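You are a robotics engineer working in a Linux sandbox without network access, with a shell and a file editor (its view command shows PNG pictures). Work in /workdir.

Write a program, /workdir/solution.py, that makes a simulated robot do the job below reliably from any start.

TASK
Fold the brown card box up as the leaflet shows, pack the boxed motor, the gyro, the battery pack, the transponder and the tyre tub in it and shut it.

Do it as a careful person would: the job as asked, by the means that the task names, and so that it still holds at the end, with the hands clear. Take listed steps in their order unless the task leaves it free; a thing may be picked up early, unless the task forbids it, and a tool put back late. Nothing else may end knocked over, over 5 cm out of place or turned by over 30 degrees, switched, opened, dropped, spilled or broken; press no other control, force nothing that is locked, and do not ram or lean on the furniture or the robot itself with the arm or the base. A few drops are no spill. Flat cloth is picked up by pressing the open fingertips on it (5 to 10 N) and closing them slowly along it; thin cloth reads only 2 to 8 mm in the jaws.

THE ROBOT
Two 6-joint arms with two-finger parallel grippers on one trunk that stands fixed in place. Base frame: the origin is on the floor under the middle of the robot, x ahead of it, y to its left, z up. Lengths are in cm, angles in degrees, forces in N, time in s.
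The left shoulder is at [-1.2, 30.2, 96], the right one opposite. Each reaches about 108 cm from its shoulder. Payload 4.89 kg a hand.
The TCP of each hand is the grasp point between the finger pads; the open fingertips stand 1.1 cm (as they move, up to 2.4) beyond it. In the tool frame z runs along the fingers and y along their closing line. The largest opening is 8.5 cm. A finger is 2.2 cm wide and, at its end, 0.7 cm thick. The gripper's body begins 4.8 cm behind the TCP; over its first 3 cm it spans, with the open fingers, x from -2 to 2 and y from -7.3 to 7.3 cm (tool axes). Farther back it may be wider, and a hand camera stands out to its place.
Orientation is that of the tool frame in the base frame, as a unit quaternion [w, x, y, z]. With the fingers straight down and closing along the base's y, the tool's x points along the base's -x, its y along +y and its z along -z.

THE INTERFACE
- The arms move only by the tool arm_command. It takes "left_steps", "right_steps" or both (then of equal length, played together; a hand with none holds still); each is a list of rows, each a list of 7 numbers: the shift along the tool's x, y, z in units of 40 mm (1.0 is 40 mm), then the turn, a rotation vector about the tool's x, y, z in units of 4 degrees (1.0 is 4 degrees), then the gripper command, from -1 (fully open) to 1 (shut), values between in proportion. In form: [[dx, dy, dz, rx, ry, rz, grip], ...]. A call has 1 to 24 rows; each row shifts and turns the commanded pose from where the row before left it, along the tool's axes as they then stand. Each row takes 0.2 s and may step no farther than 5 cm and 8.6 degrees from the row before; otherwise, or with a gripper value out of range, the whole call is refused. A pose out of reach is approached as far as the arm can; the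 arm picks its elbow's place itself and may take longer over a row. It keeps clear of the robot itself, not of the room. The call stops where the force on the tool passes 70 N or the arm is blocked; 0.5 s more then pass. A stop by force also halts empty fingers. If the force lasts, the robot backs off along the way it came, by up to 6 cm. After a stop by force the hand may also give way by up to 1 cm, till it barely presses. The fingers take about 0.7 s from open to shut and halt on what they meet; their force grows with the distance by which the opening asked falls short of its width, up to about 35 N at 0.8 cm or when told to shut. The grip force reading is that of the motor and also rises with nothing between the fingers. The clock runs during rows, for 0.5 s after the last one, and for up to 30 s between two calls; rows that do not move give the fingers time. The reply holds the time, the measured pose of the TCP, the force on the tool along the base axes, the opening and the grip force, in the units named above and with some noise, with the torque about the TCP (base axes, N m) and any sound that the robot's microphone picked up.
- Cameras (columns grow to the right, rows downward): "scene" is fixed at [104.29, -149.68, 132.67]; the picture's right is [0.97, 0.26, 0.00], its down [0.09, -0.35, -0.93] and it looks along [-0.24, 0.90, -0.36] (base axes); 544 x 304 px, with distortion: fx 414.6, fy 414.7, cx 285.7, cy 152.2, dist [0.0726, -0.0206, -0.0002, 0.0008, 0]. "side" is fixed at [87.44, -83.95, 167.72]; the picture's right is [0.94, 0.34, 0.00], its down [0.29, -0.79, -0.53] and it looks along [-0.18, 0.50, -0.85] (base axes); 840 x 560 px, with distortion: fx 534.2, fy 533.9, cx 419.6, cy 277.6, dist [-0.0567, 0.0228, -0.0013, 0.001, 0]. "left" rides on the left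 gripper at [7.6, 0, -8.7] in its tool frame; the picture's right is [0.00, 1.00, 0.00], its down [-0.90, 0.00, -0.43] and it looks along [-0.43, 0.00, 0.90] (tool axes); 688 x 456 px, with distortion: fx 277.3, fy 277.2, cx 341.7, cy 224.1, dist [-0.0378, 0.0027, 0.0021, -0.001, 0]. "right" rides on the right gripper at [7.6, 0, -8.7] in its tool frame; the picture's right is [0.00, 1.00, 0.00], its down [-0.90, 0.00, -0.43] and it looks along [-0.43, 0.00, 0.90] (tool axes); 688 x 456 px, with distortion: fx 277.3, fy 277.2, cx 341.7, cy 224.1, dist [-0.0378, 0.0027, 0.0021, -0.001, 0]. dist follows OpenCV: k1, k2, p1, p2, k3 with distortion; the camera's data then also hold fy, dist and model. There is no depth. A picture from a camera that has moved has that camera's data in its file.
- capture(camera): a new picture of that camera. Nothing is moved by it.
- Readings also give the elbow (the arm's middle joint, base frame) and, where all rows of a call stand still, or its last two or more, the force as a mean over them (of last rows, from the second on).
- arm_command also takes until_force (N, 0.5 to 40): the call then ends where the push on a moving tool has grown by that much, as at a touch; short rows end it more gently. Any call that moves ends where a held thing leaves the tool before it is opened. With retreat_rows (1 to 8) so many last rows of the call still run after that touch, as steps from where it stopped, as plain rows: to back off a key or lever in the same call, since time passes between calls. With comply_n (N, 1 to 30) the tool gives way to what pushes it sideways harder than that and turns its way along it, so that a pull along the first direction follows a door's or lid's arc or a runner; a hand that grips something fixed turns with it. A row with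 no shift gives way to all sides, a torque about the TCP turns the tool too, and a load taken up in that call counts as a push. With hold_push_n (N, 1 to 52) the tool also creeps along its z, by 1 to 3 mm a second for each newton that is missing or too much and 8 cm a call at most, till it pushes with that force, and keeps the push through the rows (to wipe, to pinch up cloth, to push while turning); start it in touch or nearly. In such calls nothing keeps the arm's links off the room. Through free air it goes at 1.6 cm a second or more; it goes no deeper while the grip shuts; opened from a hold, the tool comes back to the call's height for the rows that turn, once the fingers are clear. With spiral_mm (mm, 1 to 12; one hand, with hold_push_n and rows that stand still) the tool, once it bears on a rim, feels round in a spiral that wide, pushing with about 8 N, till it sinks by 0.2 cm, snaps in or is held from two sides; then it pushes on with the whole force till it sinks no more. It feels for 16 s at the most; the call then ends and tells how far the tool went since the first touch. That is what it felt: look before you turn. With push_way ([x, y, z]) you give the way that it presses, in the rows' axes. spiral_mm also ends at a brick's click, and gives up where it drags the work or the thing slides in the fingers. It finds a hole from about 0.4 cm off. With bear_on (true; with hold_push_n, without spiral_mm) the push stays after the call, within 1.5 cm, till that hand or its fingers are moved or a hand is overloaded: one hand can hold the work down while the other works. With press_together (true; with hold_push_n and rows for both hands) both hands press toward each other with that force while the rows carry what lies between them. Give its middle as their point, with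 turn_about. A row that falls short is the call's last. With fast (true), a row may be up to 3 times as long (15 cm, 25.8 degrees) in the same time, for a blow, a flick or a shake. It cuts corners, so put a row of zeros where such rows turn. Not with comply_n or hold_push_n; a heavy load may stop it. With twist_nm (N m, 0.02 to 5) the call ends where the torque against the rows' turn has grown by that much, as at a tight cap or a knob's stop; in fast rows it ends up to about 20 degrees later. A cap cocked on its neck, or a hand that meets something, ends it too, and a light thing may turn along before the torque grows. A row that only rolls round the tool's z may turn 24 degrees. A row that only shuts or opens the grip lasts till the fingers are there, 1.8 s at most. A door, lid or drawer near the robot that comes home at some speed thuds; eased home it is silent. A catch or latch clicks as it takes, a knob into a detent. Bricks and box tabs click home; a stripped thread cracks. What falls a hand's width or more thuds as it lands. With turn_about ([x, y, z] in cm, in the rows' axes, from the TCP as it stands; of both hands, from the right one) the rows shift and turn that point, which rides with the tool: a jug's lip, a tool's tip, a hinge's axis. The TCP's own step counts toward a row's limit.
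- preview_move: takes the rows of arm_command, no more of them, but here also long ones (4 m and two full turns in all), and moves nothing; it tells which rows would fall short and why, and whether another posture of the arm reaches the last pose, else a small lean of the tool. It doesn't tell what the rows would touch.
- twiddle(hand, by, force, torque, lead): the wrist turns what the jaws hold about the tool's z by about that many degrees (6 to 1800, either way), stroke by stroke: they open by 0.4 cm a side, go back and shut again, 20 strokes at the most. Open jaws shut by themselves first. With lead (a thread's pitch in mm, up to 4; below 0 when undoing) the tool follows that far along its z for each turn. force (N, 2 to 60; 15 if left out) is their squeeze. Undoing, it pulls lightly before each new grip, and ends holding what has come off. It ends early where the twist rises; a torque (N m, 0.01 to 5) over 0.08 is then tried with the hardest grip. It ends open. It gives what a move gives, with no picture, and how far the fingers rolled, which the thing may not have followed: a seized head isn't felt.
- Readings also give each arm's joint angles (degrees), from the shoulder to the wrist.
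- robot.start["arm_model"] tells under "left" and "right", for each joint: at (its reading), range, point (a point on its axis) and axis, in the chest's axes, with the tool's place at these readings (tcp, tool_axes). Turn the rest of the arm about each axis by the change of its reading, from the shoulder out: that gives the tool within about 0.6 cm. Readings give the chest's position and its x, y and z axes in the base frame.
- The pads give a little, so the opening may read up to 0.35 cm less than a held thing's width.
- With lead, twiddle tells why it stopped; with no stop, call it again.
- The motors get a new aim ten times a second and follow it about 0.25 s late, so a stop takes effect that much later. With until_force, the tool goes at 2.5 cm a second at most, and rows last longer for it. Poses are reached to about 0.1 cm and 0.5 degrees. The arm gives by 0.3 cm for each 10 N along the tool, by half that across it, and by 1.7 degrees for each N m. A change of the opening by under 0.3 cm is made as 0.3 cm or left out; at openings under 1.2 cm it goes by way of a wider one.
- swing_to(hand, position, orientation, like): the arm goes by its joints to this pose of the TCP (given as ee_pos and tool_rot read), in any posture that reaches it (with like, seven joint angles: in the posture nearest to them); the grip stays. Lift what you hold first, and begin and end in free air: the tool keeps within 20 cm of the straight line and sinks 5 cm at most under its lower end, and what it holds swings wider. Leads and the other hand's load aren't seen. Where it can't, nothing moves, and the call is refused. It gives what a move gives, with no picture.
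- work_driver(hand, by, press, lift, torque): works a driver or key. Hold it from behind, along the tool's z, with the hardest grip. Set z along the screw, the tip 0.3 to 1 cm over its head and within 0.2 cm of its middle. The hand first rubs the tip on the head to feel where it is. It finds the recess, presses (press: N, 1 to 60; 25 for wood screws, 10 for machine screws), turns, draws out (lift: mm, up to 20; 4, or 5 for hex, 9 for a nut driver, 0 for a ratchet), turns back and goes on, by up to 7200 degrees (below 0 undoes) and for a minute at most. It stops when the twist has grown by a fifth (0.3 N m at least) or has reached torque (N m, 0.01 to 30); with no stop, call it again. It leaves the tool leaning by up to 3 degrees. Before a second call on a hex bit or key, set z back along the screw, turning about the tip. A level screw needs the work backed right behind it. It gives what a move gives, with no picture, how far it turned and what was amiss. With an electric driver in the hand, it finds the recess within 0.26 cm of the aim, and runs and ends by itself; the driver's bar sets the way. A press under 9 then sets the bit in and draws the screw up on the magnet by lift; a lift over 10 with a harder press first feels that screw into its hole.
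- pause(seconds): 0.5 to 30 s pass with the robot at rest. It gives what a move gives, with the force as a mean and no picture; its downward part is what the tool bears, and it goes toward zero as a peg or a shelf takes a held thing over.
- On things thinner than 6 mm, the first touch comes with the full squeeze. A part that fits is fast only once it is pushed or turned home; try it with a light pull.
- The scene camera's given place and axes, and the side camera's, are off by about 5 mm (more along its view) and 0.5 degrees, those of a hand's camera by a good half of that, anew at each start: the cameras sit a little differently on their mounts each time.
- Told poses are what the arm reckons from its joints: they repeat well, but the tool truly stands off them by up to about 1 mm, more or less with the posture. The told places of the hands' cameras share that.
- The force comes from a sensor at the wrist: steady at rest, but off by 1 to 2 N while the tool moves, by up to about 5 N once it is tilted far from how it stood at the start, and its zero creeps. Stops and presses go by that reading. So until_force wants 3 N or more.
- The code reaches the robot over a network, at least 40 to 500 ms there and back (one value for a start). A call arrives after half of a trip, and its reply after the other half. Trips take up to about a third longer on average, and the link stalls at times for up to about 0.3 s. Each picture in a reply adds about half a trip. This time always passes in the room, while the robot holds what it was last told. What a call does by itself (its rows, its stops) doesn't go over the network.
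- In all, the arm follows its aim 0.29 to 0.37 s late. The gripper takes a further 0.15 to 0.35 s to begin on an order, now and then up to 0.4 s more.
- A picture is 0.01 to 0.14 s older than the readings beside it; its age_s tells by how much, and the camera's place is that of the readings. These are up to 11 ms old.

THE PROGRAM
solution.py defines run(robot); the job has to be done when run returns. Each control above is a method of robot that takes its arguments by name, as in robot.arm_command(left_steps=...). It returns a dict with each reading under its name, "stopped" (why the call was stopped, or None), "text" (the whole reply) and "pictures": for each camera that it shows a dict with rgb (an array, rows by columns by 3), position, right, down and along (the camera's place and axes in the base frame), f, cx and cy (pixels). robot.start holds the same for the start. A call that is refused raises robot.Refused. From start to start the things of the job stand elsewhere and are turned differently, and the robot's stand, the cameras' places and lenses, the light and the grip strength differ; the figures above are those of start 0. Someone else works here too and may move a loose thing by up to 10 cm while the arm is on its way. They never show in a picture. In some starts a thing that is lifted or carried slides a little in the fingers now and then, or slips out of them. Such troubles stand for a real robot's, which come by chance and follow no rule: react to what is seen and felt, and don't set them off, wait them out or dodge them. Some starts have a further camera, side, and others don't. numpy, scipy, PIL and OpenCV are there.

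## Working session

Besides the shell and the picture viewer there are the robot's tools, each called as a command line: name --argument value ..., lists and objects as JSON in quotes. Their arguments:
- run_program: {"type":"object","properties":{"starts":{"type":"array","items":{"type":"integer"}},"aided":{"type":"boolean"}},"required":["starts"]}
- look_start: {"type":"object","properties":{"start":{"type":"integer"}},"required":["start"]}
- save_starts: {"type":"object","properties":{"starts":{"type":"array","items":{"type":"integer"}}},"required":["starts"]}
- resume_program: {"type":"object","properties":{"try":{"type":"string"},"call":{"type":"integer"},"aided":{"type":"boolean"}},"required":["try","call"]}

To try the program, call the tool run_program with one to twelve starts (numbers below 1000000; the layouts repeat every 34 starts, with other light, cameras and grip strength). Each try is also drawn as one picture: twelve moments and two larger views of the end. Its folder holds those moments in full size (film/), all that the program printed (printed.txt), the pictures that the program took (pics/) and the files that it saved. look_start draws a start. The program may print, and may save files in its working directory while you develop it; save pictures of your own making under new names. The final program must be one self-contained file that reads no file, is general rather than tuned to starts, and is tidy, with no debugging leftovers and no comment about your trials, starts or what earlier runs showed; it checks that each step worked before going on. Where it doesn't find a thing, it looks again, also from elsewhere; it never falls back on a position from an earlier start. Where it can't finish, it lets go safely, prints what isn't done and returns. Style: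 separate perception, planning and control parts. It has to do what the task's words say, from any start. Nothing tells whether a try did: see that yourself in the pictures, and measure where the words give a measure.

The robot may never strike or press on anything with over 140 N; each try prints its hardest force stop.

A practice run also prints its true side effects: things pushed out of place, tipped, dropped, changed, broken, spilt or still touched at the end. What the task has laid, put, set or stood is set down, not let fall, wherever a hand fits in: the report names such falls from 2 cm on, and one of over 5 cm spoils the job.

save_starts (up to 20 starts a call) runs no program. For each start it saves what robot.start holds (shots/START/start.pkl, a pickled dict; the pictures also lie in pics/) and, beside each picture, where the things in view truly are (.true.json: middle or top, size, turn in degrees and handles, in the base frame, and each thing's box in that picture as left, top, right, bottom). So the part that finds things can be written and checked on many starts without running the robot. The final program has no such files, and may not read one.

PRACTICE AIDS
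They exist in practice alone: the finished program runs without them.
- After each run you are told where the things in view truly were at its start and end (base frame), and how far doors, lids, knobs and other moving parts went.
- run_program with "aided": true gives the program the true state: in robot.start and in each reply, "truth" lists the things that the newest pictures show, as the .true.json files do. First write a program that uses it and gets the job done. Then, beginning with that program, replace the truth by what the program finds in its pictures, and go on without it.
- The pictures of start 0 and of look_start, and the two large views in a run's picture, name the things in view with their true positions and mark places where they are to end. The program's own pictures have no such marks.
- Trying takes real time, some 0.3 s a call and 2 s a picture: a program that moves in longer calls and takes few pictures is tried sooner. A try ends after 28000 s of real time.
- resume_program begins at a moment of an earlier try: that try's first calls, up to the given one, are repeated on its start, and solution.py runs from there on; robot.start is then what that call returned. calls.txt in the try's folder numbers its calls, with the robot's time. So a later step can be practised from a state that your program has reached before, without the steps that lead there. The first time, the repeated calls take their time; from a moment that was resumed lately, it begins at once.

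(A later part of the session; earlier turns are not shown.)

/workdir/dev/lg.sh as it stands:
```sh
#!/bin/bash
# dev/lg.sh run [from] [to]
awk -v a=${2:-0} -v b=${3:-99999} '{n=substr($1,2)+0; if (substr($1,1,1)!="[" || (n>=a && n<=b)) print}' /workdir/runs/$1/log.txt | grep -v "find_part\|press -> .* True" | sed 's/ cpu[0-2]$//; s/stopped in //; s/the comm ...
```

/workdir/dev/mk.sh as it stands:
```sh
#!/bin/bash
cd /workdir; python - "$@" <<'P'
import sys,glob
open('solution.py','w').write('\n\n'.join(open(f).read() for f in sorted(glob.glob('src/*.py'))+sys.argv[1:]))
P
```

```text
truly, parts that move: brown card box left side turns from 90 (shut) to 0 (open) degrees: 0 at the start, 0 to 146.2 on the way, 89.5 at the end; brown card box lid flap turns from 90 (shut) to 0 (open) degrees: 0 at the start, 0 to 93.4 on the way, 84.3 at the end; brown card box left front ear turns from 90 (shut) to 0 (open) degrees: -0 at the start, -31.6 to 164.8 on the way, 89.6 at the end; brown card box left back ear turns from 90 (shut) to 0 (open) degrees: 0 at the start, -31.5 to 164 on the way, 89.7 at the end; brown card box right lid wing turns from 90 (shut) to 0 (open) degrees: 0 at the start, 0 to 167.7 on the way, 96.3 at the end; brown card box lid turns from 90 (shut) to 0 (open) degrees: 0 at the start, -0.7 to 94.2 on the way, 94.2 at the end; brown card box left lid wing turns from 90 (shut) to 0 (open) degrees: 0 at the start, 0 to 166.9 on the way, 95.9 at the end; brown card box front wall turns from 90 (shut) to 0 (open) degrees: -0 at the start, -0.1 to 90.5 on the way, 89.5 at the end
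[403] Mishap: the fingers did not close on the transponder.
[487] The box is folded, packed and shut.

start 3: the program ran to its end; ended at 1081 s after 388 calls; force stops 0; side effects: none; picture: runs/066_start3/film.png
truly, at the start (base frame, cm): brown card box middle [82.6, -25.2, 74.1], turned 65.0 degrees; boxed motor middle [93.9, -50.8, 75.2], turned -12.0 degrees; brown card box inside top [82.4, -25.1, 74.3], turned 65.0 degrees; gyro middle [112.3, -41.7, 75.0], turned -83.0 degrees; battery pack middle [108.1, -33.6, 75.2], turned 59.0 degrees; transponder middle [65.3, 7.6, 75.0], turned -128.0 degrees; tyre tub middle [47.6, 0.2, 75.1], turned -155.0 degrees; brown card box right lid wing middle [69.5, -6.7, 74.1], turned to 0.0 degrees (shut 90.0, open 0.0); brown card box lid flap middle [56.9, -13.0, 74.1], turned to 0.0 degrees (shut 90.0, open 0.0); brown card box right back ear middle [78.8, -9.9, 74.1], turned to 0.0 degrees (shut 90.0, open 0.0); brown card box lid middle [65.0, -16.9, 74.1], turned to -0.0 degrees (shut 90.0, open 0.0); brown card box left lid wing middle [60.0, -26.8, 74.1], turned to 0.0 degrees (shut 90.0, open 0.0); card box leaflet middle [96.9, -2.1, 88.5], turned -45.0 degrees; brown card box left back ear middle [68.4, -32.0, 74.1], turned to 0.0 degrees (shut 90.0, open 0.0); brown card box back wall middle [73.6, -20.9, 74.1], turned to -0.0 degrees (shut 90.0, open 0.0); brown card box right side middle [87.8, -14.1, 74.1], turned to 0.0 degrees (shut 90.0, open 0.0)
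truly, at the end (base frame, cm): brown card box middle [72.9, -22.2, 74.1], turned 61.0 degrees; boxed motor middle [93.9, -50.8, 75.2], turned -12.0 degrees; brown card box inside top [72.7, -22.2, 74.3], turned 61.0 degrees; gyro middle [112.3, -41.7, 75.0], turned -83.0 degrees; battery pack middle [108.1, -33.6, 75.2], turned 59.0 degrees; transponder middle [65.3, 7.6, 75.0], turned -128.0 degrees; tyre tub middle [45.9, 7.4, 75.1], turned -155.0 degrees; brown card box right side middle [77.8, -13.5, 76.7], turned to 82.2 degrees (shut 90.0, open 0.0); brown card box right front ear middle [82.3, -19.4, 77.1], turned to 94.9 degrees (shut 90.0, open 0.0); brown card box right back ear middle [70.3, -12.6, 77.1], turned to 92.5 degrees (shut 90.0, open 0.0); card box leaflet middle [96.9, -2.1, 88.5], turned -45.0 degrees; brown card box front wall middle [81.6, -27.1, 74.2], turned to 0.0 degrees (shut 90.0, open 0.0); brown card box left front ear middle [75.4, -31.7, 77.0], turned to 93.7 degrees (shut 90.0, open 0.0); brown card box back wall middle [64.2, -17.4, 74.1], turned to 0.0 degrees (shut 90.0, open 0.0); brown card box wall top middle [84.1, -28.5, 74.2], turned to -0.0 degrees (shut 90.0, open 0.0); brown card box left back ear middle [63.4, -25.0, 77.0], turned to 93.4 degrees (shut 90.0, open 0.0)
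truly, parts that move: brown card box right lid wing turns from 90 (shut) to 0 (open) degrees: 0 at the start, 0 to 0.1 on the way, 0 at the end; brown card box lid flap turns from 90 (shut) to 0 (open) degrees: 0 at the start, 0 to 0 on the way, -0 at the end; brown card box right back ear turns from 90 (shut) to 0 (open) degrees: 0 at the start, -20.4 to 163.1 on the way, 92.5 at the end; brown card box lid turns from 90 (shut) to 0 (open) degrees: -0 at the start, -0.1 to -0 on the way, 0 at the end; brown card box left lid wing turns from 90 (shut) to 0 (open) degrees: 0 at the start, 0 to 0 on the way, -0 at the end; brown card box left back ear turns from 90 (shut) to 0 (open) degrees: 0 at the start, -39.2 to 164.4 on the way, 93.4 at the end; brown card box back wall turns from 90 (shut) to 0 (open) degrees: -0 at the start, -0 to 0.2 on the way, 0 at the end; brown card box right side turns from 90 (shut) to 0 (open) degrees: 0 at the start, 0 to 128.8 on the way, 82.2 at the end
[103] Mishap: the edge slipped off the finger.
[113] Mishap: the card has not stayed as it should on trying to fold the right side up.
[247] Mishap: the finger does not meet the card's edge.
[257] Mishap: the card has not stayed as it should on trying to crease the top of the front wall.
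[281] Mishap: the finger does not meet the card's edge.
[291] Mishap: the card has not stayed as it should on trying to crease the top of the front wall.
[314] Mishap: the finger does not meet the card's edge.
[324] Mishap: the card has not stayed as it should on trying to crease the top of the front wall.
[346] Mishap: the finger does not meet the card's edge.
[356] Mishap: the card has not stayed as it should on trying to crease the top of the front wall.
[378] Mishap: the finger does not meet the card's edge.
[388] Mishap: the card has not stayed as it should on trying to crease the top of the front wall.
[388] Stopped: no success in 5 tries. Not done: crease the top of the front wall; roll the front wall over the ears; fold the left wing up; fold the right wing up; fold the flap up; pack the boxed motor; pack the gyro; pack the battery pack; pack the transponder; pack the tyre tub; raise the lid; shut the box.

start 5: the program ran to its end; ended at 1479 s after 511 calls; force stops 0; side effects: none; picture: runs/066_start5/film.png
truly, at the start (base frame, cm): brown card box middle [75.0, -32.4, 74.1], turned 66.0 degrees; boxed motor middle [91.9, -56.3, 75.2], turned 105.0 degrees; brown card box inside top [74.8, -32.3, 74.3], turned 66.0 degrees; gyro middle [107.8, -33.9, 75.0], turned 42.0 degrees; battery pack middle [97.0, -38.3, 75.2], turned -88.0 degrees; transponder middle [43.3, -5.6, 75.0], turned -117.0 degrees; tyre tub middle [57.9, -6.1, 75.1], turned 17.0 degrees; brown card box left lid wing middle [52.4, -34.6, 74.1], turned to 0.0 degrees (shut 90.0, open 0.0); brown card box left back ear middle [60.9, -39.5, 74.1], turned to 0.0 degrees (shut 90.0, open 0.0); brown card box right lid wing middle [61.4, -14.2, 74.1], turned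 to 0.0 degrees (shut 90.0, open 0.0); brown card box lid flap middle [49.0, -20.9, 74.1], turned to 0.0 degrees (shut 90.0, open 0.0); brown card box left side middle [70.0, -43.6, 74.1], turned to 0.0 degrees (shut 90.0, open 0.0); brown card box right back ear middle [70.8, -17.2, 74.1], turned to 0.0 degrees (shut 90.0, open 0.0); brown card box lid middle [57.2, -24.5, 74.1], turned to -0.0 degrees (shut 90.0, open 0.0); card box leaflet middle [89.8, -9.1, 88.5], turned -45.0 degrees; brown card box back wall middle [65.8, -28.4, 74.1], turned to -0.0 degrees (shut 90.0, open 0.0)
truly, at the end (base frame, cm): brown card box middle [67.0, -26.2, 74.1], turned 52.0 degrees; boxed motor middle [68.6, -28.3, 75.5], turned 143.0 degrees; brown card box inside top [66.9, -26.1, 74.3], turned 52.0 degrees; gyro middle [71.6, -24.1, 75.3], turned -38.0 degrees; battery pack middle [63.8, -24.9, 75.5], turned -37.0 degrees; transponder middle [67.0, -20.8, 75.3], turned -38.0 degrees; tyre tub middle [63.3, -30.3, 75.4], turned 29.0 degrees; brown card box lid middle [66.5, -25.8, 79.0], turned to 94.1 degrees (shut 90.0, open 0.0); brown card box right lid wing middle [72.2, -18.8, 77.1], turned to 96.3 degrees (shut 90.0, open 0.0); brown card box right back ear middle [65.6, -16.5, 76.7], turned to 89.5 degrees (shut 90.0, open 0.0); brown card box wall top middle [72.7, -30.5, 79.3], turned to 88.7 degrees (shut 90.0, open 0.0); brown card box right side middle [72.9, -18.5, 76.7], turned to 89.6 degrees (shut 90.0, open 0.0); brown card box back wall middle [61.1, -21.6, 76.7], turned to 87.7 degrees (shut 90.0, open 0.0); brown card box right front ear middle [76.8, -25.2, 76.7], turned to 89.6 degrees (shut 90.0, open 0.0); brown card box lid flap middle [72.0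, -30.1, 76.7], turned to 84.6 degrees (shut 90.0, open 0.0); brown card box inner wall middle [72.4, -30.3, 76.8], turned to 91.4 degrees (shut 90.0, open 0.0)
truly, parts that move: brown card box left lid wing turns from 90 (shut) to 0 (open) degrees: 0 at the start, 0 to 167 on the way, 95.9 at the end; brown card box left back ear turns from 90 (shut) to 0 (open) degrees: 0 at the start, -40.6 to 165.2 on the way, 89.5 at the end; brown card box right lid wing turns from 90 (shut) to 0 (open) degrees: 0 at the start, 0 to 168.6 on the way, 96.3 at the end; brown card box lid flap turns from 90 (shut) to 0 (open) degrees: 0 at the start, 0 to 95.1 on the way, 84.6 at the end; brown card box left side turns from 90 (shut) to 0 (open) degrees: 0 at the start, 0 to 147.4 on the way, 90 at the end; brown card box right back ear turns from 90 (shut) to 0 (open) degrees: 0 at the start, -36.2 to 163.3 on the way, 89.5 at the end; brown card box lid turns from 90 (shut) to 0 (open) degrees: -0 at the start, -0.6 to 94.1 on the way, 94.1 at the end; brown card box back wall turns from 90 (shut) to 0 (open) degrees: -0 at the start, -0.2 to 90.6 on the way, 87.7 at the end
[11] Mishap: the fingers did not close on the transponder.
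[427] Mishap: the part cannot be set down in its place.
[511] The box is folded, packed and shut.

start 7: the program ran to its end; ended at 1538 s after 584 calls; force stops 0; side effects: none; picture: runs/066_start7/film.png
truly, at the start (base frame, cm): brown card box middle [80.2, -30.5, 74.1], turned 41.0 degrees; boxed motor middle [99.4, -62.3, 75.2], turned 46.0 degrees; brown card box inside top [80.1, -30.4, 74.3], turned 41.0 degrees; gyro middle [93.5, -50.1, 75.0], turned 32.0 degrees; battery pack middle [107.3, -33.4, 75.2], turned -89.0 degrees; transponder middle [61.8, 4.0, 75.0], turned 10.0 degrees; tyre tub middle [52.2, -7.6, 75.1], turned 80.0 degrees; brown card box lid flap middle [61.5, -9.1, 74.1], turned to 0.0 degrees (shut 90.0, open 0.0); brown card box lid middle [67.4, -15.9, 74.1], turned to 0.0 degrees (shut 90.0, open 0.0); brown card box right lid wing middle [75.6, -8.3, 74.1], turned to 0.0 degrees (shut 90.0, open 0.0); brown card box left side middle [71.0, -38.6, 74.1], turned to 0.0 degrees (shut 90.0, open 0.0); brown card box left front ear middle [77.6, -46.1, 74.1], turned to -0.0 degrees (shut 90.0, open 0.0); brown card box left lid wing middle [58.8, -23.0, 74.1], turned to 0.0 degrees (shut 90.0, open 0.0); card box leaflet middle [89.8, -9.1, 88.5], turned -45.0 degrees; brown card box left back ear middle [64.5, -31.1, 74.1], turned to 0.0 degrees (shut 90.0, open 0.0); brown card box back wall middle [73.6, -23.0, 74.1], turned to -0.0 degrees (shut 90.0, open 0.0)
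truly, at the end (base frame, cm): brown card box middle [67.6, -28.1, 74.1], turned 40.0 degrees; boxed motor middle [99.4, -62.3, 75.2], turned 46.0 degrees; brown card box inside top [67.5, -28.0, 74.3], turned 40.0 degrees; gyro middle [65.1, -25.9, 75.3], turned -50.0 degrees; battery pack middle [107.3, -33.4, 75.2], turned -89.0 degrees; transponder middle [68.7, -22.4, 75.3], turned -49.0 degrees; tyre tub middle [50.5, 9.6, 75.1], turned 80.0 degrees; brown card box wall top middle [72.2, -33.6, 79.3], turned to 84.1 degrees (shut 90.0, open 0.0); brown card box right back ear middle [68.4, -18.5, 76.7], turned to 93.6 degrees (shut 90.0, open 0.0); brown card box right side middle [75.0, -21.9, 76.7], turned to 90.4 degrees (shut 90.0, open 0.0); brown card box left back ear middle [58.0, -27.2, 76.7], turned to 92.3 degrees (shut 90.0, open 0.0); brown card box inner wall middle [72.0, -33.3, 76.8], turned to 95.1 degrees (shut 90.0, open 0.0); brown card box right front ear middle [77.3, -29.2, 76.7], turned to 89.6 degrees (shut 90.0, open 0.0); brown card box front wall middle [72.5, -33.8, 76.7], turned to 89.5 degrees (shut 90.0, open 0.0); brown card box left side middle [60.3, -34.4, 76.7], turned to 90.4 degrees (shut 90.0, open 0.0); brown card box back wall middle [61.2, -20.5, 74.1], turned to 0.0 degrees (shut 90.0, open 0.0)
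truly, parts that move: brown card box lid flap turns from 90 (shut) to 0 (open) degrees: 0 at the start, 0 to 94.6 on the way, 55.5 at the end; brown card box lid turns from 90 (shut) to 0 (open) degrees: 0 at the start, -0.2 to 0.2 on the way, -0 at the end; brown card box right lid wing turns from 90 (shut) to 0 (open) degrees: 0 at the start, 0 to 167.7 on the way, 96.3 at the end; brown card box left side turns from 90 (shut) to 0 (open) degrees: 0 at the start, 0 to 147.5 on the way, 90.4 at the end; brown card box left front ear turns from 90 (shut) to 0 (open) degrees: -0 at the start, -41.1 to 165.5 on the way, 89.6 at the end; brown card box left lid wing turns from 90 (shut) to 0 (open) degrees: 0 at the start, 0 to 142.3 on the way, 95.6 at the end; brown card box left back ear turns from 90 (shut) to 0 (open) degrees: 0 at the start, -41.1 to 163.3 on the way, 92.3 at the end; brown card box back wall turns from 90 (shut) to 0 (open) degrees: -0 at the start, -0.2 to 0.6 on the way, 0 at the end
[300] Mishap: the finger does not meet the card's edge.
[311] Mishap: the card has not stayed as it should on trying to fold the left wing up.
[340] Mishap: the finger does not meet the card's edge.
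[351] Mishap: the card has not stayed as it should on trying to fold the left wing up.
[375] Mishap: the finger does not meet the card's edge.
[386] Mishap: the card has not stayed as it should on trying to fold the left wing up.
[413] Mishap: the edge slipped off the finger.
[424] Mishap: the card has not stayed as it should on trying to fold the left wing up.
[539] Mishap: a pose was out of reach.
[548] Mishap: cannot find the boxed motor.
[560] Mishap: cannot find the boxed motor and the battery pack.
[572] Mishap: cannot find the boxed motor and the battery pack.
[584] Mishap: cannot find the boxed motor and the battery pack.
[584] Stopped: no success in 5 tries. Not done: pack the boxed motor; pack the battery pack; pack the tyre tub; raise the lid; shut the box.

start 8: the program ran to its end; ended at 1439 s after 479 calls; force stops 0; side effects: none; picture: runs/066_start8/film.png
truly, at the start (base frame, cm): brown card box middle [76.4, -31.8, 74.1], turned 47.0 degrees; boxed motor middle [92.9, -49.1, 75.2], turned 122.0 degrees; brown card box inside top [76.3, -31.7, 74.3], turned 47.0 degrees; gyro middle [98.0, -59.6, 75.0], turned 155.0 degrees; battery pack middle [106.4, -43.7, 75.2], turned 122.0 degrees; transponder middle [59.4, 11.5, 75.0], turned 143.0 degrees; tyre tub middle [42.7, -14.9, 75.1], turned 112.0 degrees; brown card box left back ear middle [60.8, -33.9, 74.1], turned to 0.0 degrees (shut 90.0, open 0.0); brown card box lid flap middle [55.7, -12.3, 74.1], turned to 0.0 degrees (shut 90.0, open 0.0); brown card box left side middle [68.1, -40.7, 74.1], turned to 0.0 degrees (shut 90.0, open 0.0); brown card box right lid wing middle [69.7, -10.2, 74.1], turned to 0.0 degrees (shut 90.0, open 0.0); brown card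 box left lid wing middle [54.4, -26.4, 74.1], turned to 0.0 degrees (shut 90.0, open 0.0); brown card box left front ear middle [75.4, -47.5, 74.1], turned to -0.0 degrees (shut 90.0, open 0.0); brown card box lid middle [62.3, -18.5, 74.1], turned to 0.0 degrees (shut 90.0, open 0.0); card box leaflet middle [89.8, -9.1, 88.5], turned -45.0 degrees; brown card box back wall middle [69.2, -25.0, 74.1], turned to -0.0 degrees (shut 90.0, open 0.0)
truly, at the end (base frame, cm): brown card box middle [69.9, -29.1, 74.1], turned 46.0 degrees; boxed motor middle [67.5, -26.7, 75.5], turned 128.0 degrees; brown card box inside top [69.7, -29.0, 74.3], turned 46.0 degrees; gyro middle [67.4, -33.2, 75.3], turned 137.0 degrees; battery pack middle [71.3, -31.4, 75.5], turned 136.0 degrees; transponder middle [74.9, -27.7, 75.3], turned 136.0 degrees; tyre tub middle [63.5, -30.2, 75.4], turned 127.0 degrees; brown card box lid middle [69.3, -28.6, 79.0], turned to 94.5 degrees (shut 90.0, open 0.0); brown card box left lid wing middle [63.3, -35.2, 77.0], turned to 97.0 degrees (shut 90.0, open 0.0); brown card box wall top middle [75.0, -34.0, 79.3], turned to 88.9 degrees (shut 90.0, open 0.0); brown card box left side middle [63.2, -36.0, 76.7], turned to 90.1 degrees (shut 90.0, open 0.0); brown card box left back ear middle [60.0, -29.1, 76.7], turned to 89.5 degrees (shut 90.0, open 0.0); brown card box back wall middle [64.4, -23.9, 76.7], turned to 87.7 degrees (shut 90.0, open 0.0); brown card box left front ear middle [70.3, -38.8, 76.7], turned to 89.6 degrees (shut 90.0, open 0.0); brown card box lid flap middle [74.4, -33.4, 76.6], turned to 84.8 degrees (shut 90.0, open 0.0); brown card box inner wall middle [74.7, -33.7, 76.8], turned to 90.7 degrees (shut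 90.0, open 0.0)
truly, parts that move: brown card box left back ear turns from 90 (shut) to 0 (open) degrees: 0 at the start, -41.4 to 165.4 on the way, 89.5 at the end; brown card box lid flap turns from 90 (shut) to 0 (open) degrees: 0 at the start, 0 to 94.8 on the way, 84.8 at the end; brown card box left side turns from 90 (shut) to 0 (open) degrees: 0 at the start, 0 to 147.7 on the way, 90.1 at the end; brown card box right lid wing turns from 90 (shut) to 0 (open) degrees: 0 at the start, 0 to 169.6 on the way, 97 at the end; brown card box left lid wing turns from 90 (shut) to 0 (open) degrees: 0 at the start, 0 to 169.6 on the way, 97 at the end; brown card box left front ear turns from 90 (shut) to 0 (open) degrees: -0 at the start, -41.5 to 165 on the way, 89.6 at the end; brown card box lid turns from 90 (shut) to 0 (open) degrees: 0 at the start, -0.6 to 94.5 on the way, 94.5 at the end; brown card box back wall turns from 90 (shut) to 0 (open) degrees: -0 at the start, -0.2 to 90.6 on the way, 87.7 at the end
[479] The box is folded, packed and shut.

start 9: the program ran to its end; ended at 1570 s after 524 calls; force stops 0; side effects: none; picture: runs/066_start9/film.png
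truly, at the start (base frame, cm): brown card box middle [83.7, -26.2, 74.1], turned 67.0 degrees; boxed motor middle [108.4, -35.5, 75.2], turned -119.0 degrees; brown card box inside top [83.6, -26.1, 74.3], turned 67.0 degrees; gyro middle [94.6, -49.9, 75.0], turned 67.0 degrees; battery pack middle [104.5, -54.2, 75.2], turned -4.0 degrees; transponder middle [58.6, 18.9, 75.0], turned -116.0 degrees; tyre tub middle [55.8, -3.3, 75.1], turned -120.0 degrees; brown card box left back ear middle [69.8, -33.5, 74.1], turned to 0.0 degrees (shut 90.0, open 0.0); brown card box right lid wing middle [70.0, -8.2, 74.1], turned to 0.0 degrees (shut 90.0, open 0.0); brown card box left lid wing middle [61.2, -28.6, 74.1], turned to 0.0 degrees (shut 90.0, open 0.0); brown card box left side middle [78.9, -37.4, 74.1], turned to 0.0 degrees (shut 90.0, open 0.0); brown card box lid flap middle [57.6, -15.0, 74.1], turned to 0.0 degrees (shut 90.0, open 0.0); brown card box right back ear middle [79.4, -11.1, 74.1], turned to 0.0 degrees (shut 90.0, open 0.0); card box leaflet middle [96.9, -2.1, 88.5], turned -45.0 degrees; brown card box lid middle [65.9, -18.5, 74.1], turned to -0.0 degrees (shut 90.0, open 0.0); brown card box back wall middle [74.6, -22.3, 74.1], turned to -0.0 degrees (shut 90.0, open 0.0)
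truly, at the end (base frame, cm): brown card box middle [74.0, -24.7, 74.1], turned 56.0 degrees; boxed motor middle [73.4, -19.5, 75.5], turned -35.0 degrees; brown card box inside top [73.9, -24.6, 74.3], turned 56.0 degrees; gyro middle [70.4, -24.3, 75.3], turned 151.0 degrees; battery pack middle [75.4, -26.6, 75.5], turned -34.0 degrees; transponder middle [78.6, -22.4, 75.3], turned -33.0 degrees; tyre tub middle [70.9, -28.9, 75.4], turned -129.0 degrees; brown card box lid middle [73.4, -24.3, 79.0], turned to 94.4 degrees (shut 90.0, open 0.0); brown card box wall top middle [79.9, -28.6, 79.3], turned to 87.4 degrees (shut 90.0, open 0.0); brown card box left lid wing middle [68.6, -31.9, 77.1], turned to 96.5 degrees (shut 90.0, open 0.0); brown card box left side middle [68.6, -32.7, 76.7], turned to 89.6 degrees (shut 90.0, open 0.0); brown card box left front ear middle [76.1, -34.2, 76.7], turned to 89.6 degrees (shut 90.0, open 0.0); brown card box left back ear middle [64.3, -26.4, 76.7], turned to 89.7 degrees (shut 90.0, open 0.0); brown card box inner wall middle [79.6, -28.4, 76.8], turned to 93.0 degrees (shut 90.0, open 0.0); brown card box lid flap middle [79.3, -28.2, 76.6], turned to 83.9 degrees (shut 90.0, open 0.0); brown card box front wall middle [80.2, -28.8, 76.7], turned to 89.5 degrees (shut 90.0, open 0.0)
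truly, parts that move: brown card box left back ear turns from 90 (shut) to 0 (open) degrees: 0 at the start, -30.8 to 163.7 on the way, 89.7 at the end; brown card box right lid wing turns from 90 (shut) to 0 (open) degrees: 0 at the start, 0 to 169.5 on the way, 96.9 at the end; brown card box left lid wing turns from 90 (shut) to 0 (open) degrees: 0 at the start, -0.9 to 167.5 on the way, 96.5 at the end; brown card box left side turns from 90 (shut) to 0 (open) degrees: 0 at the start, 0 to 146.1 on the way, 89.6 at the end; brown card box lid flap turns from 90 (shut) to 0 (open) degrees: 0 at the start, 0 to 94 on the way, 83.9 at the end; brown card box right back ear turns from 90 (shut) to 0 (open) degrees: 0 at the start, -25.2 to 164.3 on the way, 89.7 at the end; brown card box lid turns from 90 (shut) to 0 (open) degrees: -0 at the start, -0.6 to 94.4 on the way, 94.4 at the end; brown card box back wall turns from 90 (shut) to 0 (open) degrees: -0 at the start, -0.2 to 90.6 on the way, 87.7 at the end
[261] Mishap: the card has not stayed as it should on trying to roll the front wall over the ears.
[422] Mishap: the fingers did not close on the battery pack.
[524] The box is folded, packed and shut.

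start 15: the program ran to its end; ended at 1439 s after 503 calls; force stops 0; side effects: none; picture: runs/066_start15/film.png
truly, at the start (base frame, cm): brown card box middle [79.6, -30.3, 74.1], turned 47.0 degrees; boxed motor middle [89.3, -54.9, 75.2], turned 86.0 degrees; brown card box inside top [79.5, -30.1, 74.3], turned 47.0 degrees; gyro middle [102.9, -42.0, 75.0], turned 24.0 degrees; battery pack middle [97.4, -48.8, 75.2], turned 156.0 degrees; transponder middle [40.3, 4.0, 75.0], turned 22.0 degrees; tyre tub middle [47.7, -8.1, 75.1], turned -107.0 degrees; brown card box lid flap middle [58.9, -10.8, 74.1], turned to 0.0 degrees (shut 90.0, open 0.0); brown card box right lid wing middle [72.8, -8.6, 74.1], turned to 0.0 degrees (shut 90.0, open 0.0); brown card box lid middle [65.4, -17.0, 74.1], turned to 0.0 degrees (shut 90.0, open 0.0); brown card box left lid wing middle [57.6, -24.9, 74.1], turned to 0.0 degrees (shut 90.0, open 0.0); brown card box left back ear middle [64.0, -32.4, 74.1], turned to 0.0 degrees (shut 90.0, open 0.0); card box leaflet middle [88.2, -8.3, 88.5], turned -44.0 degrees; brown card box right back ear middle [80.7, -14.6, 74.1], turned to 0.0 degrees (shut 90.0, open 0.0); brown card box left side middle [71.3, -39.2, 74.1], turned to 0.0 degrees (shut 90.0, open 0.0); brown card box back wall middle [72.3, -23.4, 74.1], turned to -0.0 degrees (shut 90.0, open 0.0)
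truly, at the end (base frame, cm): brown card box middle [66.8, -26.3, 74.1], turned 48.0 degrees; boxed motor middle [64.3, -24.8, 75.5], turned 138.0 degrees; brown card box inside top [66.7, -26.2, 74.3], turned 48.0 degrees; gyro middle [68.4, -28.5, 75.3], turned -42.0 degrees; battery pack middle [67.1, -20.7, 75.5], turned 139.0 degrees; transponder middle [71.9, -25.0, 75.3], turned -42.0 degrees; tyre tub middle [63.1, -30.5, 75.4], turned -99.0 degrees; brown card box lid middle [66.3, -25.9, 78.9], turned to 94.7 degrees (shut 90.0, open 0.0); brown card box right back ear middle [66.1, -16.6, 76.7], turned to 89.8 degrees (shut 90.0, open 0.0); brown card box right lid wing middle [72.5, -19.3, 77.0], turned to 95.8 degrees (shut 90.0, open 0.0); brown card box wall top middle [72.1, -31.1, 79.2], turned to 90.7 degrees (shut 90.0, open 0.0); brown card box back wall middle [61.2, -21.3, 76.7], turned to 87.9 degrees (shut 90.0, open 0.0); brown card box right side middle [73.2, -19.1, 76.7], turned to 89.7 degrees (shut 90.0, open 0.0); brown card box right front ear middle [76.6, -26.1, 76.7], turned to 89.6 degrees (shut 90.0, open 0.0); brown card box inner wall middle [71.9, -30.9, 76.7], turned to 89.8 degrees (shut 90.0, open 0.0); brown card box lid flap middle [71.5, -30.6, 76.5], turned to 83.5 degrees (shut 90.0, open 0.0)
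truly, parts that move: brown card box lid flap turns from 90 (shut) to 0 (open) degrees: 0 at the start, 0 to 94.9 on the way, 83.5 at the end; brown card box right lid wing turns from 90 (shut) to 0 (open) degrees: 0 at the start, 0 to 167.4 on the way, 95.8 at the end; brown card box lid turns from 90 (shut) to 0 (open) degrees: 0 at the start, -0.7 to 94.7 on the way, 94.7 at the end; brown card box left lid wing turns from 90 (shut) to 0 (open) degrees: 0 at the start, 0 to 167.6 on the way, 96 at the end; brown card box left back ear turns from 90 (shut) to 0 (open) degrees: 0 at the start, -38.4 to 163.5 on the way, 89.5 at the end; brown card box right back ear turns from 90 (shut) to 0 (open) degrees: 0 at the start, -11.9 to 167.7 on the way, 89.8 at the end; brown card box left side turns from 90 (shut) to 0 (open) degrees: 0 at the start, 0 to 146.8 on the way, 89.7 at the end; brown card box back wall turns from 90 (shut) to 0 (open) degrees: -0 at the start, -0.2 to 90.6 on the way, 87.9 at the end
[11] Mishap: the fingers did not close on the tyre tub.
[115] Mishap: the edge slipped off the finger.
[125] Mishap: the card has not stayed as it should on trying to fold the right side up.
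[503] The box is folded, packed and shut.

start 18: the program ran to its end; ended at 1362 s after 480 calls; force stops 0; side effects: none; picture: runs/066_start18/film.png
truly, at the start (base frame, cm): brown card box middle [74.6, -30.8, 74.1], turned 62.0 degrees; boxed motor middle [100.8, -51.9, 75.2], turned -164.0 degrees; brown card box inside top [74.4, -30.7, 74.3], turned 62.0 degrees; gyro middle [91.8, -59.4, 75.0], turned 176.0 degrees; battery pack middle [83.4, -53.2, 75.2], turned 149.0 degrees; transponder middle [63.0, -0.2, 75.0], turned -23.0 degrees; tyre tub middle [55.2, 5.7, 75.1], turned -63.0 degrees; brown card box left back ear middle [60.1, -36.9, 74.1], turned to 0.0 degrees (shut 90.0, open 0.0); brown card box left side middle [68.8, -41.6, 74.1], turned to 0.0 degrees (shut 90.0, open 0.0); brown card box left lid wing middle [51.9, -31.3, 74.1], turned to 0.0 degrees (shut 90.0, open 0.0); brown card box left front ear middle [77.7, -46.2, 74.1], turned to -0.0 degrees (shut 90.0, open 0.0); brown card box right lid wing middle [62.4, -11.7, 74.1], turned to 0.0 degrees (shut 90.0, open 0.0); brown card box back wall middle [65.8, -26.1, 74.1], turned to -0.0 degrees (shut 90.0, open 0.0); brown card box lid flap middle [49.5, -17.4, 74.1], turned to 0.0 degrees (shut 90.0, open 0.0); brown card box lid middle [57.4, -21.7, 74.1], turned to -0.0 degrees (shut 90.0, open 0.0); brown card box right back ear middle [71.5, -15.3, 74.1], turned to 0.0 degrees (shut 90.0, open 0.0)
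truly, at the end (base frame, cm): brown card box middle [71.0, -30.0, 74.1], turned 47.0 degrees; boxed motor middle [72.3, -32.2, 75.5], turned 136.0 degrees; brown card box inside top [70.9, -29.9, 74.3], turned 47.0 degrees; gyro middle [68.0, -28.5, 75.3], turned 138.0 degrees; battery pack middle [71.9, -24.8, 75.5], turned 137.0 degrees; transponder middle [76.2, -28.9, 75.3], turned -43.0 degrees; tyre tub middle [67.4, -33.8, 75.4], turned -56.0 degrees; brown card box lid middle [70.5, -29.5, 79.0], turned to 94.0 degrees (shut 90.0, open 0.0); brown card box left lid wing middle [64.5, -36.2, 77.1], turned to 96.1 degrees (shut 90.0, open 0.0); brown card box wall top middle [76.2, -34.9, 79.3], turned to 89.6 degrees (shut 90.0, open 0.0); brown card box left side middle [64.4, -37.0, 76.7], turned to 89.6 degrees (shut 90.0, open 0.0); brown card box left back ear middle [61.2, -30.1, 76.7], turned to 89.4 degrees (shut 90.0, open 0.0); brown card box back wall middle [65.5, -24.8, 76.7], turned to 87.7 degrees (shut 90.0, open 0.0); brown card box left front ear middle [71.5, -39.8, 76.7], turned to 89.6 degrees (shut 90.0, open 0.0); brown card box lid flap middle [75.6, -34.3, 76.7], turned to 85.1 degrees (shut 90.0, open 0.0); brown card box inner wall middle [75.9, -34.6, 76.7], turned to 90.2 degrees (shut 90.0, open 0.0)
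truly, parts that move: brown card box left back ear turns from 90 (shut) to 0 (open) degrees: 0 at the start, -33.3 to 165.3 on the way, 89.4 at the end; brown card box left side turns from 90 (shut) to 0 (open) degrees: 0 at the start, 0 to 146.3 on the way, 89.6 at the end; brown card box left lid wing turns from 90 (shut) to 0 (open) degrees: 0 at the start, 0 to 167.4 on the way, 96.1 at the end; brown card box left front ear turns from 90 (shut) to 0 (open) degrees: -0 at the start, -33.3 to 165.5 on the way, 89.6 at the end; brown card box right lid wing turns from 90 (shut) to 0 (open) degrees: 0 at the start, 0 to 166.8 on the way, 95.9 at the end; brown card box back wall turns from 90 (shut) to 0 (open) degrees: -0 at the start, -0.1 to 90.6 on the way, 87.7 at the end; brown card box lid flap turns from 90 (shut) to 0 (open) degrees: 0 at the start, 0 to 95.5 on the way, 85.1 at the end; brown card box lid turns from 90 (shut) to 0 (open) degrees: -0 at the start, -0.7 to 94 on the way, 94 at the end
[480] The box is folded, packed and shut.
```

```bash
cd /workdir
W=200 dev/lg.sh 066_start3 225 295; cat src/e_strokes.py
```

```text
[225 670s] fold_state -> {right back ear: 90} n1 truth {right back ear: 93, right side: 82, right front ear: 95, left back ear: 94, left side: 84}
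[225 670s] fold_state -> {right back ear: 90} n1 truth {right back ear: 93, right side: 82, right front ear: 95, left back ear: 94, left side: 84}
[225 670s] check_fold -> boxerr [0.08 0.01] 0.1
[225 670s] take_up ======== crease the top of the front wall
[228 680s] check_place -> left boxerr [0.08 0.01] 0.1
[236 701s] check_place -> right boxerr [ 0.04 -0.13] 0.1
[238 706s] take_up -> right rolled False hold [0.   4.79 2.74] lean 32
[247 723s] press -> right False want 6.0 got 2.6
[247 723s] lift_edge TROUBLE the finger does not meet the cards edge
[247 723s] PRINT Mishap: the finger does not meet the cards edge.
[253 739s] fold_state -> {top: 0} n1 truth {left front ear: 94, left side: 84, left back ear: 94, right front ear: 95, right side: 82, right back ear: 93}
[253 739s] fold_state -> {top: 2} n1 truth {left front ear: 94, left side: 84, left back ear: 94, right front ear: 95, right side: 82, right back ear: 93}
[257 751s] fold_state -> {top: 2} n2 truth {right side: 82, right front ear: 95, right back ear: 93, left front ear: 94, left back ear: 94}
[257 751s] fold_state -> {top: 2} n2 truth {right side: 82, right front ear: 95, right back ear: 93, left front ear: 94, left back ear: 94}
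[257 751s] check_fold TROUBLE the card has not stayed as it should on trying to crease the top of the front wall
[257 751s] PRINT Mishap: the card has not stayed as it should on trying to crease the top of the front wall.
[261 762s] survey -> boxerr [ 0.03 -0.18] -0.2 at (46.7,11.0,105) boxed motor err [0.18 0.19] 2; gyro err [ 0.65 -0.19] 2; battery pack err [0.12 0.07] 3; transponder err [ 0.15 -0.34] -1; tyre tub er
[261 762s] take_up ======== crease the top of the front wall
[263 768s] check_place -> left boxerr [ 0.03 -0.18] -0.2
[270 783s] check_place -> right boxerr [ 0.08 -0.26] -0.2
[272 788s] take_up -> right rolled False hold [0.   4.79 2.74] lean 32
[281 805s] press -> right False want 6.0 got 2.2
[281 805s] lift_edge TROUBLE the finger does not meet the cards edge
[281 805s] PRINT Mishap: the finger does not meet the cards edge.
[287 821s] fold_state -> {top: 2} n1 truth {left front ear: 94, left side: 84, left back ear: 94, right front ear: 95, right side: 82, right back ear: 93}
[287 821s] fold_state -> {top: 2} n1 truth {left front ear: 94, left side: 84, left back ear: 94, right front ear: 95, right side: 82, right back ear: 93}
[291 833s] fold_state -> {top: 2} n2 truth {right side: 82, right front ear: 95, right back ear: 93, left front ear: 94, left back ear: 94}
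[291 833s] fold_state -> {top: 2} n2 truth {right side: 82, right front ear: 95, right back ear: 93, left front ear: 94, left back ear: 94}
[291 833s] check_fold TROUBLE the card has not stayed as it should on trying to crease the top of the front wall
[291 833s] PRINT Mishap: the card has not stayed as it should on trying to crease the top of the front wall.
[295 844s] survey -> boxerr [ 0.05 -0.16] -0.3 at (46.7,11.0,106) boxed motor err [0.16 0.18] 1; gyro err [ 0.68 -0.16] 2; battery pack err [0.08 0.08] 4; transponder err [ 0.1  -0.31] 0; tyre tub err
[295 844s] take_up ======== crease the top of the front wall
# ======================================================================================
# Planning: the strokes that fold the card, in the box's frame
# ======================================================================================

RAMP = 6.0
ROW_TIME, SETTING_TIME = 0.2, 2.6
FREE_HEIGHT = 10.0


def dwell(point, seconds=0.8):
    """The hand stays at the point till the fingers have followed, or a crease has taken its set."""
    return [point] * round(seconds / ROW_TIME)


class Crease:
    """The upright plane across a crease, with coordinates (out from the crease, up from the table)."""

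    def __init__(self, name, length):
        self.origin, self.outward, self.length = PANELS[name].hinge * (1, 1, 0), PANELS[name].outward, length

    def face(self, angle, radius):
        """The point of the panel's outer face at this radius."""
        return np.array([radius * cos(angle) + CREASE_HEIGHT * sin(angle),
                         CREASE_HEIGHT * (1 - cos(angle)) + radius * sin(angle)])

    def pad(self, point, lean=RAMP, width=OPEN, finger=1):
        """The end of the outer (1) or inner (-1) finger's pad at a point, with the hand leaning outward."""
        return fingertip_at(self.origin + point[0] * self.outward + point[1] * Z,
                            -Z * cos(lean) - self.outward * sin(lean), self.outward, width, finger)

    def shut_fingers(self, point, lean):
        """The middle of the shut fingers' end at a point, with their flat side toward the crease."""
        return fingertip_at(self.origin + point[0] * self.outward + point[1] * Z,
                            -Z * cos(lean) - self.outward * sin(lean), np.cross(self.outward, Z), 0.0)

    def lift(self, bite=0.4, to=52.0):
        """The pad, pressed on the edge that lies on the table, takes it up by friction; then it leaves the edge."""
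        angles = np.linspace(0, to, 9)[1:]
        return ([self.pad(self.face(angle, self.length - depth)) for angle, depth in zip(angles, [bite] + [0.5] * 7)],
                [self.pad(self.face(angle, self.length + 0.9)) for angle in (to - 10, to / 2)])

    def behind(self, angle, lean=RAMP, width=OPEN, ahead=0.2, overlap=1.4):
        """The pad lies behind the raised panel: at first on its edge, then with its end on the face."""
        if angle >= 90 - lean:
            return self.pad(self.face(angle, self.length - overlap), lean, width)
        point = self.face(angle, self.length) - overlap * np.array([sin(lean), cos(lean)]) - (ahead, 0)
        return self.pad((point[0], max(point[1], 0.25 + 0.8 * sin(lean))), lean, width)

    def push_over(self, to):
        """The pad pushes the raised panel over and lets it spring back."""
        def behind(angle):
            return self.behind(angle, width=np.interp(angle, (90, 120), (OPEN, 4.0)))

        over = [behind(angle) for angle in np.linspace(10, to, int(to / 8))]
        back = [behind(angle) for angle in np.linspace(to, 60, 6)[1:]]
        clear = self.pad(self.face(55, self.length + 1.0))
        return [self.behind(10, ahead=-0.8), *over, *dwell(over[-1], SETTING_TIME), *back, clear, clear.shifted(6 * Z)]


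def ear_stroke(side, end, to=163.0):
    """One finger backs the side while the other sweeps the ear round and pinches it to the side."""
    sign, way = SIDES[side], ENDS[end]
    reach, height = 3.8, 3.2
    apex = np.array([sign * (SIDE_X + 0.25), way * EAR_Y, height])

    def jaws(angle, off=0.0, wider=0.0):
        half = (180 - angle) / 2
        inside = -sign * X * sin(half) - way * Y * cos(half)
        depth = reach * cos(half) - PAD_HALF_WIDTH - CREASE_HEIGHT * sin(half) - off
        return fingertip_at(apex + depth * inside, -Z, np.cross(Z, inside),
                            min(OPEN, 2 * reach * sin(half) + CARD * cos(half) + wider))

    start = jaws(0, off=3.4)
    sweep = [jaws(angle) for angle in np.linspace(0, to, 17)]
    back = [jaws(angle) for angle in (135, 110)] + [jaws(90, off=0.6, wider=2.5)]
    rise = (FREE_HEIGHT - height) * Z
    return [start.shifted(rise), start, *sweep, *dwell(sweep[-1], SETTING_TIME), *back, back[-1].shifted(rise)]


FRONT_CREASE = Crease("front", TOP_Y - WALL_Y + CREASE_HEIGHT)


def roll_over_stroke(start=10.0):
    """One finger stands the front wall up, and the other turns the inner wall down over the ears."""
    wall = TOP_Y - WALL_Y

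    def jaws(roll):
        outer = FRONT_CREASE.face(90, wall - np.interp(roll, (90, 160), (1.2, 4.1)))
        crease = (CREASE_HEIGHT + wall) * Y[:2] + (INNER_Y - TOP_Y) * heading(90 + min(roll, 90))[:2]
        inner = crease + FRONT_CREASE.face(90 + roll, np.interp(roll, (110, 150), (3.7, 4.25))) - (0, CREASE_HEIGHT)
        span = inner - outer
        return FRONT_CREASE.pad(outer, bearing((-span[0], span[1])), np.linalg.norm(span))

    stand_up = [FRONT_CREASE.behind(angle, np.interp(angle, (40, 88), (30, 48)), overlap=1.2)
                for angle in np.linspace(start, 88, 10)]
    return [FRONT_CREASE.behind(start, 30, ahead=-2.0), *stand_up, *(jaws(roll) for roll in (55, *range(70, 151, 10)))]


def pinch_stroke():
    """The pads reach down to the floor and draw the inner wall's edge along it till its tabs stand over their slots."""
    return [point for out, height, lean, width in (
        (0.25, 1.5, 0, 3.6), (0.25, 0.35, 0, 3.6), (0.15, 0.35, 0, 2.6), (0.2, 0.5, 4, 2.0),
        (0.3, 0.8, 7, 1.1), (0.3, 1.0, 4, 0.0), (0.2, 1.05, 0, 0.0))
        for point in dwell(FRONT_CREASE.pad((out, height), lean, width))]


BACK_CREASE = Crease("back", FLAP_Y - WALL_Y + CREASE_HEIGHT)
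TUCKING_BACK = 84.0


def lid_point(back, lid, radius):
    """The point of the lid's outer face at this radius from its crease, in the plane of the back crease."""
    return (LID_Y - WALL_Y) * heading(back)[:2] + BACK_CREASE.face(back + lid, radius)


def on_lid(back, lid, radius, off=0.0, lean=50.0):
    """The open hand leans back, with the end of its upper finger on the lid."""
    angle = back + lid
    off += FINGER_THICKNESS * max(0.0, sin(angle + lean))
    return BACK_CREASE.pad(lid_point(back, lid, radius) + off * heading(angle - 90)[:2], lean,
                           np.interp(angle, (16, 70), (0.0, OPEN)), finger=-1)


def astride_lid(back, slope):
    """One finger backs the back wall while the other bears on the lid; slope is how far the lid has turned in all."""
    behind = BACK_CREASE.face(back, WALL_HEIGHT - 1.1)
    spans = np.array([lid_point(back, slope - back, radius) - behind for radius in np.linspace(6, 9, 31)])
    span = [np.interp(OPEN, np.linalg.norm(spans, axis=1), part) for part in spans.T]
    return BACK_CREASE.pad(behind, bearing((-span[0], span[1])))


def lower_lid_stroke():
    start = on_lid(12, 2, 12.8, off=1.0)
    rise = [on_lid(back, 4, np.interp(back, (56, 86), (12.6, 10.5))) for back in np.linspace(16, 86, 8)]
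    over = [on_lid(90, lid, radius) for lid, radius in ((10, 9.9), (20, 8.8), (30, 7.7), (38, 7.6))]
    return [start.shifted(5 * Y + 9 * Z), start.shifted(3 * Y + Z), start, *rise, *over,
            astride_lid(90, 136), astride_lid(90, 145)]


def flap_point(back, lid, flap, radius):
    """The point of the flap's outer face at this radius from its crease, in the plane of the back crease."""
    return ((LID_Y - WALL_Y) * heading(back) + (FLAP_Y - LID_Y) * heading(back + lid))[:2] + BACK_CREASE.face(
        back + lid + flap, radius)


def lid_lift_stroke(flap, to=55.0):
    """The fingers take the lid by its flap and lift it, a little taut, so that the back crease gives."""
    def holding(angle, width=0.0):
        slope = angle + flap - 0.2 * angle
        tip = (FLAP_Y - WALL_Y + min(0.12, angle / 30)) * heading(angle) + 1.8 * heading(slope)
        return fingertip_at(BACK_CREASE.origin + tip[0] * Y + (tip[1] + CREASE_HEIGHT) * Z,
                            -Y * cos(slope) - Z * sin(slope), Y, width)

    rest = sprung_back(to)
    return [holding(0, 4.0).drawn_back(5.0).shifted(4 * Z), holding(0, 4.0).drawn_back(4.0), holding(0, 4.0),
            *dwell(holding(0)), *(holding(angle) for angle in np.linspace(0, to, 8)), holding((to + rest) / 2),
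            holding(rest), *dwell(holding(rest, 4.0)), holding(rest, 4.0).drawn_back(6.0)]


def on_flap(slope, flap, radius, lean, off=0.0):
    """The shut fingers, leaning forward, with their inner edge on the flap's outer face."""
    edge = flap_point(TUCKING_BACK, slope - TUCKING_BACK, flap, radius) + off * heading(slope + flap - 90)[:2]
    return FRONT_CREASE.shut_fingers(np.array([-2 * WALL_Y - edge[0], edge[1]]) + PAD_HALF_WIDTH * heading(-lean)[:2], lean)


def on_front_wall(lean):
    return FRONT_CREASE.shut_fingers((0.1, 5.5), lean)


def tuck_strokes(lean):
    """The paths of the hand that lowers the lid and, in step, of that which leaves the front wall to tuck the flap in."""
    hold, back = on_front_wall(lean), TUCKING_BACK
    ready, tucked = on_flap(156, 42, 3.3, lean, off=1.3), on_flap(167, 105, 2.1, lean)
    waiting, away = ready.shifted(-2.5 * Y), tucked.shifted(3 * Z - 5 * Y)
    shares = np.linspace(0.25, 1, 4)
    rows = [(90, 145, hold.shifted(0.6 * Z)), (90, 145, hold.shifted(Z - 5 * Y)), (90, 145, waiting),
            (88, 150, waiting), (back, 157, waiting), (back, 157, ready)]
    rows += [(back, 157, on_flap(156, flap, radius, lean))
             for flap, radius in zip(np.linspace(53, 107, 6), np.linspace(3.3, 2.8, 6))]
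    rows += [(back, 157 + 12 * share, on_flap(156 + 11 * share, 107 - 2 * share, 2.8 - 0.7 * share, lean)) for share in shares]
    rows += [(back + 3 * share, 169 + 6 * share, tucked.shifted(-2.5 * share ** 2 * Y)) for share in shares]
    rows += [(87, 175, away), (89, 178, away), (90, 183, away), (90, 183, away)]
    leave = [astride_lid(90, 181).shifted(0.6 * Y + up * Z) for up in (0.6, 6)]
    return [astride_lid(*row[:2]) for row in rows] + leave, [row[2] for row in rows] + [away] * 2


@dataclass(eq=False)
class Step:
    """A step of the leaflet: one hand holds a panel down while the other folds another with the stroke.

    passes are folds that the card goes through on the way, result those at which it should come to rest, and
    outcomes all at which it may. With a crease, the panel is first lifted off the table by its edge, under a
    push of press. pinch is a stroke that follows till the tabs lock, and again the step to take after a half success.
    looks is how many pictures it takes to be sure of the result.
    """
    title: str
    panel: str
    stroke: list
    passes: list
    result: dict
    outcomes: list = None
    tolerance: float = 13.0
    held: str = "floor"
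    crease: Crease = None
    press: float = 9.0
    wide: float = 0.8
    pace: float = 0.6
    pinch: list = ()
    again: "Step" = None
    looks: int = 1

    def __post_init__(self):
        self.outcomes = self.outcomes or [{self.panel: angle} for angle in range(-34 if "ear" in self.panel else 0, 114, 2)]

    @cached_property
    def path(self):
        if not self.crease:
            return [*self.stroke, *self.pinch]
        return [*(self.crease.pad((self.crease.length + self.wide, height)) for height in (FREE_HEIGHT, 0.7)),
                *itertools.chain(*self.crease.lift()), *self.stroke, *self.pinch]

    def is_done(self, folds):
        return all(abs(folds[name] - angle) < self.tolerance for name, angle in self.result.items() if name in folds)


def edge_fold(title, name, length, to, result, **options):
    crease = Crease(name, length)
    passes = [{name: angle} for angle in (0, 90, min(to, 155))]
    return Step(title, name, crease.push_over(to), passes, result, crease=crease, **options)


def side_step(side):
    def folds(angle):
        return {side: angle, **{f"{side} {end} ear": np.interp(angle, (66, 80), (0, -29)) for end in ENDS}}

    return edge_fold(f"fold the {side} side up", side, SIDE_EDGE - SIDE_X, 166, folds(84),
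                     outcomes=[folds(angle) for angle in range(0, 100, 2)])


def ear_step(side, end):
    ear = f"{side} {end} ear"
    passes = [{side: 88, ear: angle} for angle in (0, 90, 130, 163)]
    return Step(f"turn the {ear} in", ear, ear_stroke(side, end), passes, {ear: 93}, pace=0.5)


def locking_step():
    def folds(*rows):
        return [dict(zip(("front", "top", "inner"), row)) for row in rows]

    locked, = folds((90, 83, 96))
    outcomes = folds(*((front, top, 0) for front in range(0, 90, 11) for top in (15, 48, 81)),
                     *((87, 97, inner) for inner in (10, 25, 40, 55)), (25, 40, 70), (50, 70, 55))
    again = roll_over_stroke(35)
    step = Step("roll the front wall over the ears", "front", [again[0].shifted(FREE_HEIGHT * Z), *again],
                folds((50, 81, 0), (90, 80, 4), (90, 90, 50)), {**locked, **dict.fromkeys(SIDES, 90)},
                outcomes, pace=0.5, pinch=pinch_stroke())
    return replace(step, stroke=roll_over_stroke(), crease=FRONT_CREASE, press=10.0, wide=3.0, again=step)


FOLDING = [
    *(side_step(side) for side in SIDES),
    *(ear_step(side, end) for end in ENDS for side in SIDES),
    edge_fold("crease the top of the front wall", "top", INNER_END - TOP_Y, 156, {"top": 81}, press=6.0),
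    locking_step(),
    *(edge_fold(f"fold the {side} wing up", f"{side} wing", WING_EDGE - WING_X, 178, {f"{side} wing": 95}, held="lid")
      for side in SIDES),
    edge_fold("fold the flap up", "flap", FLAP_END - FLAP_Y, 108, {"flap": 55}, held="lid"),
]
RAISING = Step("raise the lid", "back", lid_lift_stroke(55), [{"back": angle} for angle in (0, 30, 55)], {"back": 16},
               tolerance=7.0, held="top", pace=1.2)
SHUT = {"back": 88, "lid": 94, "flap": 84}
LID_STATES = [
    *({"back": 87, "lid": lid, "flap": 89} for lid in range(70, 93, 2)),
    *({"back": back, "lid": lid, "flap": 55} for back in range(12, 44, 2) for lid in (0, 4, 8)),
    *({"back": back, "lid": lid, "flap": 55} for back in range(44, 55, 2) for lid in range(0, 57, 2)),
]
SHUTTING = Step("shut the box", "back", lower_lid_stroke(), [], SHUT, [SHUT, *LID_STATES], tolerance=7.5, pace=0.8, looks=2)
CLOSING = [RAISING, SHUTTING]
WALL_LEANS = (25, 15, 35)
HOLD_SPOTS = {"floor": list(itertools.product((-5, 0, 5), (-3.5, 0, 3.5))),
              "lid": list(itertools.product((-4, 0, 4), (16, 19, 22)))}
```

```bash
cd /workdir; sed -n 236,250p runs/066_start3/calls.txt | cut -c1-300; ls runs/066_start3 | head; grep -h "lift_edge\|press -> .*want \(6\|9\|10\)\.0" runs/066_start*/log.txt | cut -c1-80 | paste - - | awk '{print $5,$6,$8,$10,$15,$16,$17,$18}' | head -90 | column -c 200; cat dev/sh.py; cat dev/rs.sh
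```

```text
236 701.6 s capture
237 704.3 s arm_command
238 705.9 s arm_command
239 707.5 s arm_command
240 709.1 s arm_command
241 711.3 s arm_command
242 713.7 s arm_command
243 715.5 s arm_command
244 717.3 s arm_command
245 719.1 s arm_command
246 720.9 s arm_command
247 722.7 s arm_command
248 726.1 s arm_command
249 728.3 s arm_command
250 730.1 s arm_command
calls.txt
film
film.png
log.txt
pics
printed.txt
solution.py
truth.jsonl
"""dev/sh.py run cam first last [cols] -> sheet of pictures by call"""
from ld import *
run=sys.argv[1]; C=callpics(run); a,b=int(sys.argv[3]),int(sys.argv[4])
fs=[(n,f) for n,f in C.items() if a<=n<=b and (sys.argv[2]=='all' or sys.argv[2] in f)]
cols=int(sys.argv[5]) if len(sys.argv)>5 else 4
sheet([cv2.imread(f) for n,f in fs],cols,min(1,2.3/cols),[n for n,f in fs])
#!/bin/bash
cd /workdir/dev; python res.py "$@" && ./mk.sh dev/w.py dev/_res.py $EXTRAbash: column: command not found
```

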